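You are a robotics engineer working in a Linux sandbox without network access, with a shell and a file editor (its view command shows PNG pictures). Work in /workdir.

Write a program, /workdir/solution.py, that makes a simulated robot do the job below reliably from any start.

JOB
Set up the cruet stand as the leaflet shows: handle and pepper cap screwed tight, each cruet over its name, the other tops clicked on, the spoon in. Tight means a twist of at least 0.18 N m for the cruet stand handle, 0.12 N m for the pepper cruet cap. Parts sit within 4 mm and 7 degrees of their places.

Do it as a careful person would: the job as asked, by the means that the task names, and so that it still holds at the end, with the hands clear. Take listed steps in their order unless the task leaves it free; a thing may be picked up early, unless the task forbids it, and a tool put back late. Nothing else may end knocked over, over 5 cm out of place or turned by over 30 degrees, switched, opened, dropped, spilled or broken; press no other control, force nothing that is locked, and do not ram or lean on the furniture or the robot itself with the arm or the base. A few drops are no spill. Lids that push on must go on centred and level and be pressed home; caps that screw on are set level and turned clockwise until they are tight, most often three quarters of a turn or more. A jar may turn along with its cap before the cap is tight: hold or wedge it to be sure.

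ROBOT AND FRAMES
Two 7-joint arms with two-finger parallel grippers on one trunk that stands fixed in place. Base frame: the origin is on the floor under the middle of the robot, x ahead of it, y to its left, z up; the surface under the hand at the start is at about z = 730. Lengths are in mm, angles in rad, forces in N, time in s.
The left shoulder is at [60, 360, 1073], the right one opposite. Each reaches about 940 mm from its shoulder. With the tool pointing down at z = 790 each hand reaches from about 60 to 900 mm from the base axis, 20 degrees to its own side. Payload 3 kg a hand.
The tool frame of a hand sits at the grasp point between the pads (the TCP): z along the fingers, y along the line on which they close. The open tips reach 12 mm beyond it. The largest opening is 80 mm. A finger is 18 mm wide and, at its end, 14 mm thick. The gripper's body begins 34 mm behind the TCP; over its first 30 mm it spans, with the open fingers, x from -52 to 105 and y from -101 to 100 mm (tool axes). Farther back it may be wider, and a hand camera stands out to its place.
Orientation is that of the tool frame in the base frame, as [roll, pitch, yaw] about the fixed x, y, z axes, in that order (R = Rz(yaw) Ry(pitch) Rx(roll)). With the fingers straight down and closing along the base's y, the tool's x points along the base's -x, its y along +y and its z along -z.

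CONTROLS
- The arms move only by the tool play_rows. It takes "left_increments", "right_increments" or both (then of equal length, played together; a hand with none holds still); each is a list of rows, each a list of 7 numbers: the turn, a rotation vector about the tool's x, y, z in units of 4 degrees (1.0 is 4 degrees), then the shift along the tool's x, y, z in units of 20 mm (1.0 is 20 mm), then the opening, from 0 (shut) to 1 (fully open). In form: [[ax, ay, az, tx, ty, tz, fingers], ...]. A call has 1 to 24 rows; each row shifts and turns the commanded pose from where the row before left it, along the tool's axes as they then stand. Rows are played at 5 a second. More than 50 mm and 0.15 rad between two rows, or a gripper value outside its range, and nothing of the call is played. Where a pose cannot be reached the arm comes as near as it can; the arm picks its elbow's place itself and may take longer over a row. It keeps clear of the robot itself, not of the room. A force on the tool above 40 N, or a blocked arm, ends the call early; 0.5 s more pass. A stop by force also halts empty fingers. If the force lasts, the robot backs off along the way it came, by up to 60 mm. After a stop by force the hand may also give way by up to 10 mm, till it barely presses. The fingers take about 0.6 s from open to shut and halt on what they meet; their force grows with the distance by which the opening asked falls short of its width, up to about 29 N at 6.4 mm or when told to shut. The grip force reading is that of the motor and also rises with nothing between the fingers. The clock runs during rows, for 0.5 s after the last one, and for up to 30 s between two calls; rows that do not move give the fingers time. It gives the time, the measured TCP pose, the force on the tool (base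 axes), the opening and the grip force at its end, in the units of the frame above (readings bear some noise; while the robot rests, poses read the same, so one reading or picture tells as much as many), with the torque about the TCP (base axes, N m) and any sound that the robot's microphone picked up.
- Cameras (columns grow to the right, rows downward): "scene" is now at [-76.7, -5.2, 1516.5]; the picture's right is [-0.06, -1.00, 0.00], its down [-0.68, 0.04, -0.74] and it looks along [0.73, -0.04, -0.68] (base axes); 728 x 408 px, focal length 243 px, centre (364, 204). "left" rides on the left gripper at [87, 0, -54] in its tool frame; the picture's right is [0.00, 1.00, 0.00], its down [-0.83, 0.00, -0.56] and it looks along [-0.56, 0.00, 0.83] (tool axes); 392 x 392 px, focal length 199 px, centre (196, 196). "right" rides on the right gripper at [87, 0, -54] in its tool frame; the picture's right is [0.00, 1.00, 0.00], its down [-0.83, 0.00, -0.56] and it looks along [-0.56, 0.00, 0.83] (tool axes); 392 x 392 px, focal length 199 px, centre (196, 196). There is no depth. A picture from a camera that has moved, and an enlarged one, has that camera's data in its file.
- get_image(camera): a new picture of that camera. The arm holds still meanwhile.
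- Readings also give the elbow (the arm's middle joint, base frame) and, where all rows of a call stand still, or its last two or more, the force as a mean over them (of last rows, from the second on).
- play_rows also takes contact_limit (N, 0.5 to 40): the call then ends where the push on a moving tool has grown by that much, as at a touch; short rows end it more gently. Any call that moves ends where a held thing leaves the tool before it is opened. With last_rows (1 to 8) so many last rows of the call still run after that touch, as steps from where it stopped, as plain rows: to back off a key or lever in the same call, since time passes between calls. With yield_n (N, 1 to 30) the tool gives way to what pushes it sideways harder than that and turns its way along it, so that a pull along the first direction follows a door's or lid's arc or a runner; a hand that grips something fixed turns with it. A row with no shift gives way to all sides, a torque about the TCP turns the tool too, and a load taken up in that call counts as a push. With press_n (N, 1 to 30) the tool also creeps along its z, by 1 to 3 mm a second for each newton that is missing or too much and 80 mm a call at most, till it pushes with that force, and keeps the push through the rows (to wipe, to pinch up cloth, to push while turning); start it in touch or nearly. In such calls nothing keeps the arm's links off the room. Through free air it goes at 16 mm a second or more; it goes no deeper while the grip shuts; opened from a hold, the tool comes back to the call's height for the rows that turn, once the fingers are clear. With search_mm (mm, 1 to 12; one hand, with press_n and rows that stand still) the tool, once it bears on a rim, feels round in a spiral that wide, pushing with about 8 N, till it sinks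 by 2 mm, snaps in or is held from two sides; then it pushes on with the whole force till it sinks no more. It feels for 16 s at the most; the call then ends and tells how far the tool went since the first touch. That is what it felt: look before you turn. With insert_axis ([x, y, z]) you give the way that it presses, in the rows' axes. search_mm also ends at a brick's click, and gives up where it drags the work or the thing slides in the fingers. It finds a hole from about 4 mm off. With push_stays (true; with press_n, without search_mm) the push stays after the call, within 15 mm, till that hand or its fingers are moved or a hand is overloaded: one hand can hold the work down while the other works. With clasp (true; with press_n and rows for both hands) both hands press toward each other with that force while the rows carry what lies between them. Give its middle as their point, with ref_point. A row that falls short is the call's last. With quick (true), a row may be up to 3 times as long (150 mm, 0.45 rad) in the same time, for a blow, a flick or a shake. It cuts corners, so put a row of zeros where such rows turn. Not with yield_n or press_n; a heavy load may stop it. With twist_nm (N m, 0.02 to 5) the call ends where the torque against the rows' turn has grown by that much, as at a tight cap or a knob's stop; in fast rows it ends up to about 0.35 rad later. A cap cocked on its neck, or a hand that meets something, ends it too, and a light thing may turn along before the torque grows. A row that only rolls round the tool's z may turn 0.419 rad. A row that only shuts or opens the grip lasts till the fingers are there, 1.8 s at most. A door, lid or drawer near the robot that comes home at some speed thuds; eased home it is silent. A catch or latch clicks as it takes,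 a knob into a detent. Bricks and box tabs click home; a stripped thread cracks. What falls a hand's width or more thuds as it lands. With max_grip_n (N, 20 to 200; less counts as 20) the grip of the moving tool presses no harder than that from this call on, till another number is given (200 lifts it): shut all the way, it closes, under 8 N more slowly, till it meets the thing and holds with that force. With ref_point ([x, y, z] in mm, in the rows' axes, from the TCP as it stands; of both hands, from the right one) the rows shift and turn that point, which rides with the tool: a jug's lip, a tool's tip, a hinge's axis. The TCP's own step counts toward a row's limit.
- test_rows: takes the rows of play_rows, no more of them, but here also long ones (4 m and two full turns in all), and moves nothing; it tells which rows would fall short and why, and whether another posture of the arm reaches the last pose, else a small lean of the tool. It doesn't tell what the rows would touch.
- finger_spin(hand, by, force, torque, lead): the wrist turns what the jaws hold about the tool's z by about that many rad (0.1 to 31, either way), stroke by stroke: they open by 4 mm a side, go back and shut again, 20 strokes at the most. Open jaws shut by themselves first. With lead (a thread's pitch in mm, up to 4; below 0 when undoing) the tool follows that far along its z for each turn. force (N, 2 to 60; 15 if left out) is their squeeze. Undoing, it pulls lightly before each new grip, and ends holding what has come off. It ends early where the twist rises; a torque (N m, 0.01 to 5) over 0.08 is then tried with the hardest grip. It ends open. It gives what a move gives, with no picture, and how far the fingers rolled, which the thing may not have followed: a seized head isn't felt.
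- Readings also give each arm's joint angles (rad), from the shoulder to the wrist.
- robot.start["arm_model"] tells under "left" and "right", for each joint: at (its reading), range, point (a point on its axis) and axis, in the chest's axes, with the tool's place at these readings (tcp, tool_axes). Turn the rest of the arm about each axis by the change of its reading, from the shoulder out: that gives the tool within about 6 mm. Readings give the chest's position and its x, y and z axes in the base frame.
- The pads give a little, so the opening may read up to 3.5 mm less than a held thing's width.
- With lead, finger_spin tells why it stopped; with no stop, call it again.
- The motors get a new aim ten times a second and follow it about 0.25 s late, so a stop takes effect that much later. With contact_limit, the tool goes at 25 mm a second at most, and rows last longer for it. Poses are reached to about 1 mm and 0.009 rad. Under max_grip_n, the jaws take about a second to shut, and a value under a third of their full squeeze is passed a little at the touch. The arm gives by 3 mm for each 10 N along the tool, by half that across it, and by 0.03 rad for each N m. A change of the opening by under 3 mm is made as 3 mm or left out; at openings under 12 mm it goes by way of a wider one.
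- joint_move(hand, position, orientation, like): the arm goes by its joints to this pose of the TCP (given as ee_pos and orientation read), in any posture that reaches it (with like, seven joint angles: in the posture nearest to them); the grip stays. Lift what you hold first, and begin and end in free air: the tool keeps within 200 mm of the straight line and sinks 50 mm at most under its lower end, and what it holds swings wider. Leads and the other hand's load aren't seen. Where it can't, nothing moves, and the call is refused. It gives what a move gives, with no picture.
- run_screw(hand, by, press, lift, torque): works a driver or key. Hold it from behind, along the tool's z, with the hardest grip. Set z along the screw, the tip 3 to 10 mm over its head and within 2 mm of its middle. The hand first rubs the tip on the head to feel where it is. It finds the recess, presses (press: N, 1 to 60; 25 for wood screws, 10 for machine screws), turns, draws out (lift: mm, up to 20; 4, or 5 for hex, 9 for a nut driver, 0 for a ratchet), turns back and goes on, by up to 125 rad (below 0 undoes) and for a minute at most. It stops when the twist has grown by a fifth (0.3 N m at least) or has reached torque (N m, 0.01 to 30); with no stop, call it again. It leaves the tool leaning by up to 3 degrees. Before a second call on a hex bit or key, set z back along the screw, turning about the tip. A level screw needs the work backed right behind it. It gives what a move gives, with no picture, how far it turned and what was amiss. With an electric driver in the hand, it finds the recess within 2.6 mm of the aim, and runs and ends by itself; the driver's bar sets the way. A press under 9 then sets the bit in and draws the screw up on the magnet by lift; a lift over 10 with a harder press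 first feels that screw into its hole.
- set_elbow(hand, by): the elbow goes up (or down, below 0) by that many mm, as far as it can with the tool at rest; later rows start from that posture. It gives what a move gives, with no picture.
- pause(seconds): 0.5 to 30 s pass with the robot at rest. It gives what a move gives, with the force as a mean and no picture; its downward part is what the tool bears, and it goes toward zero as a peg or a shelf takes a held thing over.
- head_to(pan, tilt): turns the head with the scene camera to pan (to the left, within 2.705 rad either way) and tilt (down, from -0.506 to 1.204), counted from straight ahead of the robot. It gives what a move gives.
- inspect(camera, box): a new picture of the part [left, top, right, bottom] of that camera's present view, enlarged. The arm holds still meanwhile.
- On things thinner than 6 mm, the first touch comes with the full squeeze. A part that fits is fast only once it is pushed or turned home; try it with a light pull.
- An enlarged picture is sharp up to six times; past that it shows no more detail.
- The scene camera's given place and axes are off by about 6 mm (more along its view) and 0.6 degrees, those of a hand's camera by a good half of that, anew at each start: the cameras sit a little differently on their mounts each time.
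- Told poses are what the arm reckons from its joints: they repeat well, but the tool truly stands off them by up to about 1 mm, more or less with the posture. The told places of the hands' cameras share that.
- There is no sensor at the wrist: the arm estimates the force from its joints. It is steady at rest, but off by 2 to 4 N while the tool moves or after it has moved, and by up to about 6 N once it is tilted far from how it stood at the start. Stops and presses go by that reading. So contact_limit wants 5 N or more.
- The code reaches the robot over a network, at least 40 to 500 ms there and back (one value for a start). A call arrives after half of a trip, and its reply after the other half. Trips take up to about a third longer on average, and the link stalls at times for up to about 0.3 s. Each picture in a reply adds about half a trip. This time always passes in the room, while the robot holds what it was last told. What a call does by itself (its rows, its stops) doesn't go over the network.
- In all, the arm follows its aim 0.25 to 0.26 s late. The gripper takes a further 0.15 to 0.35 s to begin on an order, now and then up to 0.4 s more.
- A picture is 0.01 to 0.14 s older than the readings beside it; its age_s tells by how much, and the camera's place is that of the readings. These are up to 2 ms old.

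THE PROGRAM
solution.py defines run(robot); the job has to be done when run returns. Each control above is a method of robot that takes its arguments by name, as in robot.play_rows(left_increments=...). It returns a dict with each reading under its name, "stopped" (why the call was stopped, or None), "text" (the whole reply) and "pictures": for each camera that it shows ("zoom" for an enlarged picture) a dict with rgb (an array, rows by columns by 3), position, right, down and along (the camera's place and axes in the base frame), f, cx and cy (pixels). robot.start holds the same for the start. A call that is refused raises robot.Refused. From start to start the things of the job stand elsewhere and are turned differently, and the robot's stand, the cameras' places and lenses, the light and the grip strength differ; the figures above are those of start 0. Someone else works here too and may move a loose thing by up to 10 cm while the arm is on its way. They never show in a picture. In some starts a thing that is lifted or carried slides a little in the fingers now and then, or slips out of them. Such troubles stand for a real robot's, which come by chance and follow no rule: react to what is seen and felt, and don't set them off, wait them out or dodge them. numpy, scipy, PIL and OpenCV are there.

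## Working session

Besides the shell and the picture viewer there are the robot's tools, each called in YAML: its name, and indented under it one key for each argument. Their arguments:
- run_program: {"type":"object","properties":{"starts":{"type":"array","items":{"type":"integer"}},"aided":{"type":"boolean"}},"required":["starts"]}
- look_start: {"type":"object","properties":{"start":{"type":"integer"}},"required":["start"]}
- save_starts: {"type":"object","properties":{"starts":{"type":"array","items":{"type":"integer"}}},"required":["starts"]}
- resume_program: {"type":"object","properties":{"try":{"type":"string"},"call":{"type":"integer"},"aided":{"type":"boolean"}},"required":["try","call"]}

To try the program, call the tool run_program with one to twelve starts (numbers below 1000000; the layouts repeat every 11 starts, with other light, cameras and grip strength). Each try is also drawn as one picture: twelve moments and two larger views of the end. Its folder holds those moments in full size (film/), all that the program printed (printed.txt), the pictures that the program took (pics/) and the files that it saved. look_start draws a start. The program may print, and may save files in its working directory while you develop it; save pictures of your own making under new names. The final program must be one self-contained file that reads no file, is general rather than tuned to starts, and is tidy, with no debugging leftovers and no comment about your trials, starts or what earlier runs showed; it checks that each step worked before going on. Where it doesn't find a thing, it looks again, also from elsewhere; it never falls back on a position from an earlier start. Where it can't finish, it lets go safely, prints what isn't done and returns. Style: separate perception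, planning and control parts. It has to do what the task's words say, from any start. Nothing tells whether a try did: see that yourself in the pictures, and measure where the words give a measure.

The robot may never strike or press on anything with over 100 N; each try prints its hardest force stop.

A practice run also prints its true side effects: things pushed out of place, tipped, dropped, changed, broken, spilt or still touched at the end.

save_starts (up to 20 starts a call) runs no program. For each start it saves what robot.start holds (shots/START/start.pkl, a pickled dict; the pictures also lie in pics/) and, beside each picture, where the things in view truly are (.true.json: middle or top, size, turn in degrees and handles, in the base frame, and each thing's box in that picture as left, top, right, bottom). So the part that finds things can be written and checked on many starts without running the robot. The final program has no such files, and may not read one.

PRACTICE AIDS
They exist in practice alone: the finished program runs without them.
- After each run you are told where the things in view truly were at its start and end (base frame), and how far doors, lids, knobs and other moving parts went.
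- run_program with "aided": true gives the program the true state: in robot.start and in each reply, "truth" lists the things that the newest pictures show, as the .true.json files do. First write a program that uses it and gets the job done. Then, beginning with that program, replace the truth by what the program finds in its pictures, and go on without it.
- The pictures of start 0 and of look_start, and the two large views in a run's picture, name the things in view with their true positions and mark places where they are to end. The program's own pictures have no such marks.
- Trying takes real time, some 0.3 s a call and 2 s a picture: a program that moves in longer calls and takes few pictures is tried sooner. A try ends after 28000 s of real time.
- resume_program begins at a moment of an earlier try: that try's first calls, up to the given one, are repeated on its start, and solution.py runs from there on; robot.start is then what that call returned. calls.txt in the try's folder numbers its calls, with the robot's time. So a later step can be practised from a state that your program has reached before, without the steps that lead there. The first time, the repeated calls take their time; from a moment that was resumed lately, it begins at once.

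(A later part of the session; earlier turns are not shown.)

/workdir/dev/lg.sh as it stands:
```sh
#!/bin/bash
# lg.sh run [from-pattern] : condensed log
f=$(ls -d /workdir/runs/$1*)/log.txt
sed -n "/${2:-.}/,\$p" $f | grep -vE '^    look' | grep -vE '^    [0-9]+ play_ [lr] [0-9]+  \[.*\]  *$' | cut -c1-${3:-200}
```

```bash
cd /workdir && dev/lg.sh 028 'insert handle' 215 | sed 's/ q \[[^]]*\]//' | head -150
```

```text
insert handle right [ 657.6 -268.7  787.9] az128 l32 r180 -> [733.9 -53.  854.1] az34 l58 r0 [37s]
    343 REFUSED joint_move was refused: it found no way there; nothing moved {'hand': 'right', 'position': [570.0, -53.03257871685107, 1100.0], 'orientation': [3.140592550024918, 1.013095316729144, -2.54887199511748
    344 joint r 0  [ 519.8 -200.2 1130.5] az0 l0 r0 F [ 0.1 -0.4  0.3] Mz -0.06 w 9.2  
    346 REFUSED joint_move was refused: it found no way there; nothing moved {'hand': 'right', 'position': [570.0, -53.03257871685107, 1100.0], 'orientation': [3.140592550024918, 1.013095316729144, -2.54887199511748
    347 joint r 0  [ 570.   -52.7 1100.5] az34 l58 r0 F [ 0.2  0.8 -0.2] Mz 0.02 w 9.2  
   refit_held handle s0.27 seen 102 err [ 0.6 -0.5  2.2] t1/2 y124/131@0 in tool [34.1 -0.4 30.9] lean -59.0
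   track 1 views s0.59 seen 700 moved [-0.2  0.6  3.3] y-0.8
   track 1 views s0.59 seen 700 moved [ 0.  0. -0.] y-0.8
   track_host base True err [ 0.3 -1.   2.4] t0/0 y-1/-91@0
   refit_held handle s0.27 seen 107 err [ 0.4 -0.1  1.5] t0/2 y124/131@0 in tool [34.2 -0.4 30.8] lean -59.2
   track 1 views s0.41 seen 819 moved [ 0.8  0.6 -0.5] y-0.8
   track 2 views s0.50 seen 1514 moved [-0.5 -0.4  0.3] y-0.8
   track_host base True err [ 0.5 -0.8  2.2] t0/0 y-1/-91@0
   refit_held handle s0.26 seen 98 err [ 0.5 -0.1  2.3] t0/2 y124/131@0 in tool [34.  -0.7 30.8] lean -58.7
   track 1 views s0.34 seen 780 moved [ 1.1  0.6 -0.7] y-0.7
   track 3 views s0.44 seen 2291 moved [-0.9 -0.5  0.5] y-0.8
   track_host base True err [ 0.7 -0.7  2.1] t0/0 y-1/-91@0
    360 play_ r 12 {'contact_limit': 6} [734.1 -51.6 858.2] az35 l59 r0 F [ 1.8 -0.7  0.5] Mz 0.04 w 9.2 stopped in row 11 (right hand): the force on the tool changed by as much as was asked;
let_go [67s]
   track 1 views s0.63 seen 426 moved [-0.7 -0.1 -0.1] y-0.5
   track 2 views s0.53 seen 644 moved [-0.  0.  0.] y-0.5
   track_host base True err [ 1.  -0.8  2. ] t0/0 y-1/-91@0
   is_seated handle False s0.34 seen 948 off [-3.4 -2.4  1.1] 4.3 err [ 0.4 -0.9  1.6] t4/0 y125/130@0
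===== tighten the handle () call 367 [74s]
    370 joint r 0  [ 570.3  -48.1 1099.7] az125 l0 r0 F [-0.8  0.6  0.7] Mz 0.09 w 30.4  
   track 1 views s0.48 seen 1649 moved [ 0.4 -0.4 -2.3] y-0.9
    376 play_ r 5 {'contact_limit': 8} [741.9 -48.4 919.2] az125 l0 r0 F [-0.5 -0.4  1.1] Mz -0.03 w 30.4  
    379 play_ r 4 {'press_n': 10} [741.8 -48.5 919.1] az125 l0 r0 F [-4.9 -2.6 10.8] Mz -0.08 w 7.6  
    380 play_ r 24 {'press_n': 10, 'twist_nm': 0.18} [741.  -47.8 918.6] az52 l0 r0 F [-0.6 -1.8  1.1] Mz 0.06 w 7.6 stopped in row 11 (right hand): the torque grew by the amount asked; the c
   track 1 views s0.48 seen 1622 moved [0.6 0.6 0.8] y-1.2
    386 play_ r 5 {'contact_limit': 8} [742.  -47.3 920. ] az52 l0 r0 F [ 0.7 -0.8  0.7] Mz 0.2 w 30.4  
    389 play_ r 4 {'press_n': 15} [742.  -47.  919.8] az51 l0 r0 F [-5.5 -2.  13.2] Mz 0.21 w 7.6  
    391 play_ r 2 {'press_n': 15} [742.2 -47.  919.7] az49 l0 r0 F [-5.1 -1.4 14.7] Mz 0.23 w 7.6  
    393 play_ r 2 {'press_n': 15} [742.3 -47.  919.6] az47 l1 r0 F [-5.4 -0.5 15.3] Mz 0.2 w 7.6  
    395 play_ r 2 {'press_n': 15} [742.5 -47.  919.5] az45 l0 r0 F [-7.3 -2.8 15. ] Mz 0.22 w 7.6  
    397 play_ r 2 {'press_n': 15} [742.8 -47.1 919.3] az43 l1 r0 F [-1.5  0.1 12.9] Mz 0.16 w 7.6  
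    399 play_ r 2 {'press_n': 15} [742.8 -47.1 919.2] az41 l1 r0 F [-2.  -0.8 14.7] Mz 0.18 w 7.6  
    401 play_ r 2 {'press_n': 15} [742.9 -47.1 919.1] az39 l0 r0 F [-2.  -0.9 14.1] Mz 0.19 w 7.6  
    403 play_ r 2 {'press_n': 15} [742.9 -47.1 919. ] az37 l1 r0 F [-4.8 -1.3 16.4] Mz 0.11 w 7.6  
    405 play_ r 8 {'press_n': 1} [742.7 -47.2 919. ] az37 l0 r0 F [1.2 2.1 0.8] Mz 0.08 w 7.6  
   track 1 views s0.48 seen 1634 moved [ 0.8 -0.   0. ] y-1.2
    412 play_ r 5 {'contact_limit': 8} [743.  -47.5 919.4] az37 l0 r0 F [ 0.3 -1.6  0.9] Mz -0.03 w 30.4  
    415 play_ r 4 {'press_n': 10} [743.1 -47.  919.7] az37 l0 r0 F [-4.3 -2.7 11.1] Mz -0.02 w 7.6  
    416 play_ r 24 {'press_n': 10, 'twist_nm': 0.18} [742.4 -48.  915.1] az-117 l1 r0 F [-3.2  1.1  0.4] Mz 0.02 w 7.6 stopped in row 23 (right hand): the force on the tool passed its limit at 41
    417 play_ r 3  [742.7 -48.  915.2] az-117 l1 r0 F [-0.4 -1.3 -0.5] Mz -0.03 w 29.6  {'stops so far': '1, the hardest at 41 N'}
    418 play_ r 3  [743.3 -48.1 949.7] az-117 l1 r0 F [ 0.4 -0.4 -1.3] Mz -0.01 w 29.6  {'stops so far': '1, the hardest at 41 N'}
    419 play_ r 9  [743.5 -48.4 950. ] az63 l1 r0 F [ 0.3 -1.2 -1.1] Mz -0.07 w 29.6  {'stops so far': '1, the hardest at 41 N'}
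    420 pause {'stops so far': '1, the hardest at 41 N'}
   track 1 views s0.49 seen 1677 moved [ 0.9  0.3 -0.1] y-1.6
    422 play_ r 5 {'contact_limit': 8} [743.4 -47.7 920.1] az63 l0 r0 F [1.4 0.3 1.4] Mz -0.02 w 29.6  {'stops so far': '1, the hardest at 41 N'}
    423 play_ r 3  [743.1 -47.5 919.6] az63 l0 r0 F [-0.1  0.4  1.2] Mz -0.03 w 7.6  {'stops so far': '1, the hardest at 41 N'}
    424 pause {'stops so far': '1, the hardest at 41 N'}
    425 play_ r 4 {'press_n': 15} [743.3 -47.6 919.7] az62 l0 r0 F [-5.1 -1.9 16. ] Mz -0.01 w 7.6  {'stops so far': '1, the hardest at 41 N'}
    426 pause {'stops so far': '1, the hardest at 41 N'}
    427 play_ r 2 {'press_n': 15} [743.5 -47.4 919.6] az60 l0 r0 F [-5.6 -2.  15.9] Mz 0.05 w 7.6  {'stops so far': '1, the hardest at 41 N'}
    428 pause {'stops so far': '1, the hardest at 41 N'}
    429 play_ r 2 {'press_n': 15} [743.6 -47.4 919.5] az58 l1 r0 F [-5.5 -2.1 13.7] Mz 0.04 w 7.6  {'stops so far': '1, the hardest at 41 N'}
    430 pause {'stops so far': '1, the hardest at 41 N'}
    431 play_ r 2 {'press_n': 15} [743.8 -47.4 919.4] az56 l1 r0 F [-7.5 -1.9 15. ] Mz 0.01 w 7.6  {'stops so far': '1, the hardest at 41 N'}
    432 pause {'stops so far': '1, the hardest at 41 N'}
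    433 play_ r 2 {'press_n': 15} [743.8 -47.3 919.4] az54 l1 r0 F [-5.8 -1.4 15.4] Mz 0.04 w 7.6  {'stops so far': '1, the hardest at 41 N'}
    434 pause {'stops so far': '1, the hardest at 41 N'}
    435 play_ r 2 {'press_n': 15} [744.  -47.3 919.4] az52 l0 r0 F [-6.1 -1.2 16.4] Mz 0.12 w 7.6  {'stops so far': '1, the hardest at 41 N'}
    436 pause {'stops so far': '1, the hardest at 41 N'}
    437 play_ r 2 {'press_n': 15} [744.  -47.2 919.2] az50 l1 r0 F [-2.2 -0.3 14.1] Mz 0.06 w 7.6  {'stops so far': '1, the hardest at 41 N'}
    438 pause {'stops so far': '1, the hardest at 41 N'}
    439 play_ r 2 {'press_n': 15} [744.  -47.2 919.2] az48 l1 r0 F [-2.7 -1.3 13.5] Mz 0.1 w 7.6  {'stops so far': '1, the hardest at 41 N'}
    440 pause {'stops so far': '1, the hardest at 41 N'}
    441 play_ r 8 {'press_n': 1} [744.1 -47.2 919.2] az48 l0 r0 F [-0.9 -0.7  1.1] Mz 0.08 w 7.6  {'stops so far': '1, the hardest at 41 N'}
    442 play_ r 3  [744.  -47.2 919.1] az48 l0 r0 F [0.2 0.3 1.1] Mz 0.05 w 30.4  {'stops so far': '1, the hardest at 41 N'}
    443 pause {'stops so far': '1, the hardest at 41 N'}
    444 play_ r 3  [742.9 -47.4 950. ] az48 l0 r0 F [-0.2 -0.9 -0.2] Mz -0.19 w 30.4  {'stops so far': '1, the hardest at 41 N'}
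    445 play_ r 1  [743.  -47.6 949.8] az48 l0 r0 F [-0.2 -1.2 -0.4] Mz -0.18 w 30.4  {'stops so far': '1, the hardest at 41 N'}
    446 pause {'stops so far': '1, the hardest at 41 N'}
   track 1 views s0.48 seen 1612 moved [ 1.1 -0.1  0.1] y-1.6
    448 play_ r 5 {'contact_limit': 8} [745.3 -47.3 918.9] az48 l0 r0 F [ 0.1 -0.5  1.2] Mz 0.04 w 30.4  {'stops so far': '1, the hardest at 41 N'}
    449 play_ r 3  [744.9 -46.9 919. ] az48 l0 r0 F [-2.   1.3  1.1] Mz 0.01 w 7.6  {'stops so far': '1, the hardest at 41 N'}
    450 pause {'stops so far': '1, the hardest at 41 N'}
    451 play_ r 4 {'press_n': 10} [745.  -46.9 919. ] az48 l0 r0 F [-5.3  0.8 10.8] Mz 0.02 w 7.6  {'stops so far': '1, the hardest at 41 N'}
    452 play_ r 24 {'press_n': 10, 'twist_nm': 0.18} [744.3 -47.4 916.2] az-117 l1 r0 F [-3.1  1.2  0.8] Mz -0.08 w 7.6 stopped in row 24 (right hand): the force on the tool passed its limit at 4
    453 play_ r 3  [744.9 -48.2 916.6] az-117 l1 r0 F [ 0.  -0.7 -0.2] Mz -0.09 w 29.6  {'stops so far': '2, the hardest at 44 N'}
    454 play_ r 3  [744.4 -46.9 949.1] az-117 l1 r0 F [ 0.  -1.5  0.4] Mz -0.26 w 29.6  {'stops so far': '2, the hardest at 44 N'}
    455 play_ r 9  [744.6 -46.2 949.1] az63 l1 r0 F [ 0.1 -1.3 -0.3] Mz -0.01 w 29.6  {'stops so far': '2, the hardest at 44 N'}
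    456 pause {'stops so far': '2, the hardest at 44 N'}
   track 1 views s0.49 seen 1662 moved [ 0.8  0.4 -0. ] y-2.0
    458 play_ r 5 {'contact_limit': 8} [746.  -47.5 919.9] az62 l0 r0 F [-0.4 -0.3  0.8] Mz 0.07 w 29.6  {'stops so far': '2, the hardest at 44 N'}
    459 play_ r 3  [745.5 -47.  919.8] az62 l0 r0 F [-2.3  0.3  0.5] Mz 0.09 w 7.6  {'stops so far': '2, the hardest at 44 N'}
    460 pause {'stops so far': '2, the hardest at 44 N'}
    461 play_ r 4 {'press_n': 15} [745.7 -47.  919.7] az61 l0 r0 F [-7.  -1.7 15.3] Mz 0.09 w 7.6  {'stops so far': '2, the hardest at 44 N'}
    462 pause {'stops so far': '2, the hardest at 44 N'}
    463 play_ r 2 {'press_n': 15} [745.6 -46.6 919.8] az60 l0 r0 F [-8.2 -1.5 14.9] Mz 0.03 w 7.6  {'stops so far': '2, the hardest at 44 N'}
    464 pause {'stops so far': '2, the hardest at 44 N'}
    465 play_ r 2 {'press_n': 15} [745.8 -46.5 919.6] az57 l0 r0 F [-7.7 -1.3 14.6] Mz -0.01 w 7.6  {'stops so far': '2, the hardest at 44 N'}
    466 pause {'stops so far': '2, the hardest at 44 N'}
    467 play_ r 2 {'press_n': 15} [745.8 -46.5 919.5] az55 l0 r0 F [-3.  -0.8 13.5] Mz 0.0 w 7.6  {'stops so far': '2, the hardest at 44 N'}
    468 pause {'stops so far': '2, the hardest at 44 N'}
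    469 play_ r 2 {'press_n': 15} [745.9 -46.5 919.4] az53 l0 r0 F [-3.7 -1.7 15.1] Mz -0.04 w 7.6  {'stops so far': '2, the hardest at 44 N'}
    470 pause {'stops so far': '2, the hardest at 44 N'}
    471 play_ r 2 {'press_n': 15} [745.9 -46.5 919.3] az51 l1 r0 F [-4.  -0.4 15.1] Mz 0.01 w 7.6  {'stops so far': '2, the hardest at 44 N'}
    472 pause {'stops so far': '2, the hardest at 44 N'}
    473 play_ r 2 {'press_n': 15} [746.2 -46.6 919.1] az49 l0 r0 F [-2.8 -1.3 14.2] Mz 0.03 w 7.6  {'stops so far': '2, the hardest at 44 N'}
    474 pause {'stops so far': '2, the hardest at 44 N'}
    475 play_ r 2 {'press_n': 15} [746.2 -46.6 919. ] az48 l0 r0 F [-2.6 -2.4 15.4] Mz 0.02 w 7.6  {'stops so far': '2, the hardest at 44 N'}
    476 pause {'stops so far': '2, the hardest at 44 N'}
    477 play_ r 8 {'press_n': 1} [746.2 -46.7 919. ] az48 l0 r0 F [2.5 0.1 2.5] Mz 0.03 w 7.6  {'stops so far': '2, the hardest at 44 N'}
    478 play_ r 3  [746.2 -46.6 919. ] az48 l0 r0 F [ 0.1 -2.3  0. ] Mz -0.02 w 30.4  {'stops so far': '2, the hardest at 44 N'}
    479 pause {'stops so far': '2, the hardest at 44 N'}
    480 play_ r 3  [745.4 -48.2 948.1] az48 l0 r0 F [-0.9 -1.2 -1.1] Mz -0.01 w 30.4  {'stops so far': '2, the hardest at 44 N'}
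    481 play_ r 1  [745.2 -48.  947.7] az48 l0 r0 F [-0.9 -1.1 -1. ] Mz -0.01 w 30.4  {'stops so far': '2, the hardest at 44 N'}
    482 pause {'stops so far': '2, the hardest at 44 N'}
   track 1 views s0.48 seen 1616 moved [ 1.  -0.1  0. ] y-2.0
    484 play_ r 5 {'contact_limit': 8} [746.7 -46.4 919.6] az48 l0 r0 F [ 0.  -1.2  1.2] Mz 0.06 w 30.4  {'stops so far': '2, the hardest at 44 N'}
    485 play_ r 3  [746.6 -46.2 919.8] az48 l0 r0 F [-0.6 -0.9  1.1] Mz 0.05 w 7.6  {'stops so far': '2, the hardest at 44 N'}
    486 pause {'stops so far': '2, the hardest at 44 N'}
    487 play_ r 4 {'press_n': 10} [746.6 -46.2 919.8] az48 l0 r0 F [-3.1 -2.1  9.6] Mz 0.03 w 7.6  {'stops so far': '2, the hardest at 44 N'}
    488 play_ r 24 {'press_n': 10, 'twist_nm': 0.18} [745.8 -47.1 916.2] az-120 l0 r0 F [-5.2 -3.1  7.4] Mz 0.02 w 7.2  {'right hand out of reach, approached as far as the arm can': 'row 23 (row 
    489 play_ r 3  [746.1 -47.7 916.3] az-120 l1 r0 F [ 1.1 -0.8  0. ] Mz 0.04 w 30.4  {'stops so far': '2, the hardest at 44 N'}
    490 play_ r 3  [746.6 -45.2 946.6] az-120 l0 r0 F [ 0.3 -0.8 -1. ] Mz 0.0 w 30.4  {'stops so far': '2, the hardest at 44 N'}
    491 play_ r 9  [746.9 -45.6 947.2] az60 l0 r0 F [ 0.8 -0.7 -1.2] Mz -0.07 w 30.4  {'stops so far': '2, the hardest at 44 N'}
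    492 pause {'stops so far': '2, the hardest at 44 N'}
   track 1 views s0.48 seen 1619 moved [ 0.3 -0.2 -0.3] y-2.2
    494 play_ r 5 {'contact_limit': 8} [747.6 -46.8 918.9] az60 l0 r0 F [-0.2 -0.3  0.8] Mz -0.14 w 30.4  {'stops so far': '2, the hardest at 44 N'}
    495 play_ r 3  [747.2 -46.5 919. ] az60 l0 r0 F [-2.1  0.3  1.2] Mz -0.14 w 7.6  {'stops so far': '2, the hardest at 44 N'}
    496 pause {'stops so far': '2, the hardest at 44 N'}
    497 play_ r 4 {'press_n': 10} [747.3 -46.6 919. ] az60 l0 r0 F [-2.9  0.   9.6] Mz -0.15 w 7.6  {'stops so far': '2, the hardest at 44 N'}
    498 play_ r 24 {'press_n': 10, 'twist_nm': 0.18} [747.5 -46.8 918.6] az7 l1 r0 F [-0.6 -0.3  1.1] Mz 0.05 w 7.6 stopped in row 8 (right hand): the torque grew by the amount asked; the com
    499 play_ r 3  [747.5 -46.8 918.6] az7 l1 r0 F [-0.2 -0.8  1. ] Mz 0.06 w 30.4  {'stops so far': '2, the hardest at 44 N'}
    500 play_ r 3  [747.3 -47.8 948.8] az7 l1 r0 F [-0.9 -0.8  0.1] Mz -0.09 w 30.4  {'stops so far': '2, the hardest at 44 N'}
    501 play_ r 1  [747.2 -47.8 948.6] az7 l1 r0 F [-1.1 -0.8  0. ] Mz -0.08 w 30.4  {'stops so far': '2, the hardest at 44 N'}
    502 pause {'stops so far': '2, the hardest at 44 N'}
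   track 1 views s0.50 seen 1682 moved [ 0.5 -0.2  0.9] y-2.1
    504 play_ r 5 {'contact_limit': 8} [747.3 -47.5 919.9] az7 l0 r0 F [-0.9 -0.2  0.4] Mz 0.05 w 30.4  {'stops so far': '2, the hardest at 44 N'}
    505 play_ r 3  [747.3 -47.  920. ] az7 l0 r0 F [-1.   0.8  0.5] Mz 0.04 w 7.2  {'stops so far': '2, the hardest at 44 N'}
    506 pause {'stops so far': '2, the hardest at 44 N'}
    507 play_ r 4 {'press_n': 15} [747.4 -47.  919.9] az6 l0 r0 F [-5.4 -0.7 15.6] Mz 0.01 w 7.6  {'stops so far': '2, the hardest at 44 N'}
    508 pause {'stops so far': '2, the hardest at 44 N'}
    509 play_ r 2 {'press_n': 15} [747.6 -47.  919.7] az4 l0 r0 F [-4.7 -1.7 15.3] Mz 0.06 w 7.6  {'stops so far': '2, the hardest at 44 N'}
    510 pause {'stops so far': '2, the hardest at 44 N'}
    511 play_ r 2 {'press_n': 15} [747.7 -47.  919.6] az2 l0 r0 F [-5.4 -0.4 13. ] Mz 0.12 w 7.6  {'stops so far': '2, the hardest at 44 N'}
    512 pause {'stops so far': '2, the hardest at 44 N'}
    513 play_ r 2 {'press_n': 15} [747.9 -46.9 919.5] az-0 l0 r0 F [-5.9 -2.2 14.7] Mz 0.14 w 7.6  {'stops so far': '2, the hardest at 44 N'}
    514 pause {'stops so far': '2, the hardest at 44 N'}
    515 play_ r 2 {'press_n': 15} [747.9 -47.  919.5] az-2 l0 r0 F [-1.9  0.1 14. ] Mz 0.04 w 7.6  {'stops so far': '2, the hardest at 44 N'}
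    516 pause {'stops so far': '2, the hardest at 44 N'}
    517 play_ r 2 {'press_n': 15} [748.  -47.  919.4] az-4 l1 r0 F [-2.2 -0.2 15.4] Mz 0.05 w 7.6  {'stops so far': '2, the hardest at 44 N'}
    518 pause {'stops so far': '2, the hardest at 44 N'}
    519 play_ r 2 {'press_n': 15} [748.  -47.  919.4] az-6 l1 r0 F [-2.3 -0.7 14.1] Mz 0.05 w 7.6  {'stops so far': '2, the hardest at 44 N'}
    520 pause {'stops so far': '2, the hardest at 44 N'}
    521 play_ r 2 {'press_n': 15} [748.1 -47.  919.3] az-8 l0 r0 F [-2.3 -1.4 15.2] Mz -0.01 w 7.6  {'stops so far': '2, the hardest at 44 N'}
    522 pause {'stops so far': '2, the hardest at 44 N'}
```

```bash
cd /workdir && wc -l src/* && cat src/e_control.py
```

```text
   350 src/a_geometry.py
   139 src/b_parts.py
   489 src/c_perception.py
   435 src/d_planning.py
   176 src/e_control.py
   299 src/f_handling.py
   213 src/g_job.py
  2101 total

# =============================================================================
# Control
# =============================================================================

class Mishap(Exception):
    """A step did not go as planned."""


class Refusal(Mishap):
    """The robot would not carry out a call."""


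class Link:
    """The robot's calls, and its latest readings."""

    def __init__(self, robot):
        self.robot, self.readings = robot, dict(robot.start)

    def __call__(self, name, **arguments):
        try:
            reply = getattr(self.robot, name)(**arguments)
        except self.robot.Refused as refusal:
            raise Refusal(f"{name} was refused: {refusal}") from refusal
        self.readings.update(reply)
        return reply


class Arm:
    """One arm with its gripper and its camera.  Moves start from the measured pose."""

    def __init__(self, link, hand):
        self.link, self.hand, self.opening = link, hand, 80.0
        self.camera = Camera(link.readings["pictures"][hand], self.tool)

    def reading(self, name):
        return np.array(self.link.readings[f"{self.hand}_{name}"])

    @property
    def tool(self):
        return pose_of(Rotation.from_euler("xyz", self.reading("orientation")).as_matrix(),
                       self.reading("ee_pos"))

    @property
    def joints(self):
        return self.reading("joint angles")

    @property
    def width(self):
        return float(self.reading("gripper_width"))

    def rows(self, poses):
        rows = []
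        for a, b in zip([self.tool, *poses], poses):
            move, spin = step_between(a, b)
            rows.append([*(np.degrees(spin) / 4).tolist(), *(move @ a[:3, :3] / 20).tolist(),
                         self.opening / 80])
        return rows

    def play(self, rows, **options):
        """Plays rows till one of the calls is stopped, and gives the last reply."""
        for i in range(0, len(rows), 24):
            reply = self.link("play_rows", **{f"{self.hand}_increments": rows[i:i + 24]}, **options)
            if reply["stopped"]:
                break
        return reply

    def stay(self, count, **options):
        return self.play(self.rows([self.tool] * count), **options)

    def can_follow(self, way):
        rows = self.rows(subdivide([self.tool, *way], 400, 90))
        reply = self.link("test_rows", **{f"{self.hand}_increments": rows})
        return f"{self.hand} hand would fall short" not in reply

    def try_way(self, way, step=25, angle=7, **options):
        """Goes along a chain of poses by steps of that size, as far as it gets."""
        return self.play(self.rows(subdivide([self.tool, *way], step, angle)), **options)

    def follow(self, way, step=25, angle=7, **options):
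        reply = self.try_way(way, step, angle, **options)
        move, spin = step_between(self.tool, way[-1])
        if np.linalg.norm(move) > 10 or np.linalg.norm(spin) > 0.1:
            raise Mishap(f"the {self.hand} hand fell short: {reply['stopped'] or 'out of reach'}")

    def swing(self, pose, joints=None):
        """Goes to a pose by the joints, and tells whether the robot found a way."""
        angles = Rotation.from_matrix(pose[:3, :3]).as_euler("xyz")
        posture = {} if joints is None else {"like": joints.tolist()}
        try:
            reply = self.link("joint_move", hand=self.hand, position=pose[:3, 3].tolist(),
                              orientation=angles.tolist(), **posture)
        except Refusal:
            return False
        if reply["stopped"]:
            raise Mishap(f"the {self.hand} arm was stopped: {reply['stopped']}")
        self.rest()
        return True

    def rest(self, seconds=0.5):
        self.link("pause", seconds=seconds)

    def open_to(self, opening):
        if opening != self.opening:
            self.opening = float(min(opening, 80))
            self.stay(3)

    def shut_on(self, width):
        self.open_to(0)
        self.rest()
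        self.check_width(width)

    def check_width(self, width):
        if not -4.5 < self.width - width < 2.5:
            raise Mishap(f"the {self.hand} grip is {self.width:.0f} mm wide instead of {width:.0f}")

    def downward(self):
        return (-self.tool[2, :3]).tolist()

    def press(self, force, count=8, **options):
        """Pushes straight down; the next move has to be a retreat."""
        return self.stay(count, press_n=force, insert_axis=self.downward(), **options)

    def twist(self, angle, step, **options):
        """Turns a downward tool clockwise round its own axis."""
        count = int(np.ceil(abs(angle) / step))
        return self.play([[0, 0, angle / count / 4, 0, 0, 0, self.opening / 80]] * count, **options)

    def stroke(self, width, angle):
        """Grips, turns under a light push and opens again; tells whether the twist rose."""
        opening = self.opening
        self.shut_on(width)
        self.press(10, 4)
        reply = self.twist(angle, 7.5, press_n=10, twist_nm=0.18)
        self.open_to(opening)
        return bool(reply["stopped"])

    def torque(self):
        self.rest(1)
        return self.reading("moment")[2]

    def spin(self, torque):
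        """Screws on what the open fingers surround, and tells whether the twist rose."""
        reply = self.link("finger_spin", hand=self.hand, by=9.0, force=25, torque=torque, lead=4.0)
        self.opening = self.width
        return "twist" in (reply["stopped"] or "")

    def twist_home(self, width, torque, push=0):
        """Turns a seated thread on by small steps toward a torque, and gives the torque reached.

        That is what the reading falls by as the fingers open, which is free of the joints' friction.
        """
        opening, pushing = self.opening, dict(press_n=push, push_stays=True) if push else {}
        self.shut_on(width)
        self.twist(1, 0.25, **pushing)
        slack = self.torque()
        for _ in range(7):
            self.twist(2, 1, **pushing)
            held = self.torque()
            if held - slack > torque:
                break
        if push:
            self.press(1)
        self.open_to(opening)
        return held - self.torque()

    def look(self, point, radius, load=None):
        """An enlarged picture of what lies within a radius of a point."""
        self.rest()
        local = carry(inverse(self.tool @ self.camera.mount @ self.camera.error), point)
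        scale, size = self.camera.f / max(local[2], 20), self.camera.size
        half = np.clip(1.1 * scale * radius, size / 12, size / 2)
        middle = np.clip(size / 2 + scale * local[:2], half, size - half)
        reply = self.link("inspect", camera=self.hand, box=np.r_[middle - half, middle + half].tolist())
        return View(self.camera, reply["pictures"]["zoom"], self.tool, self.width, load)
```

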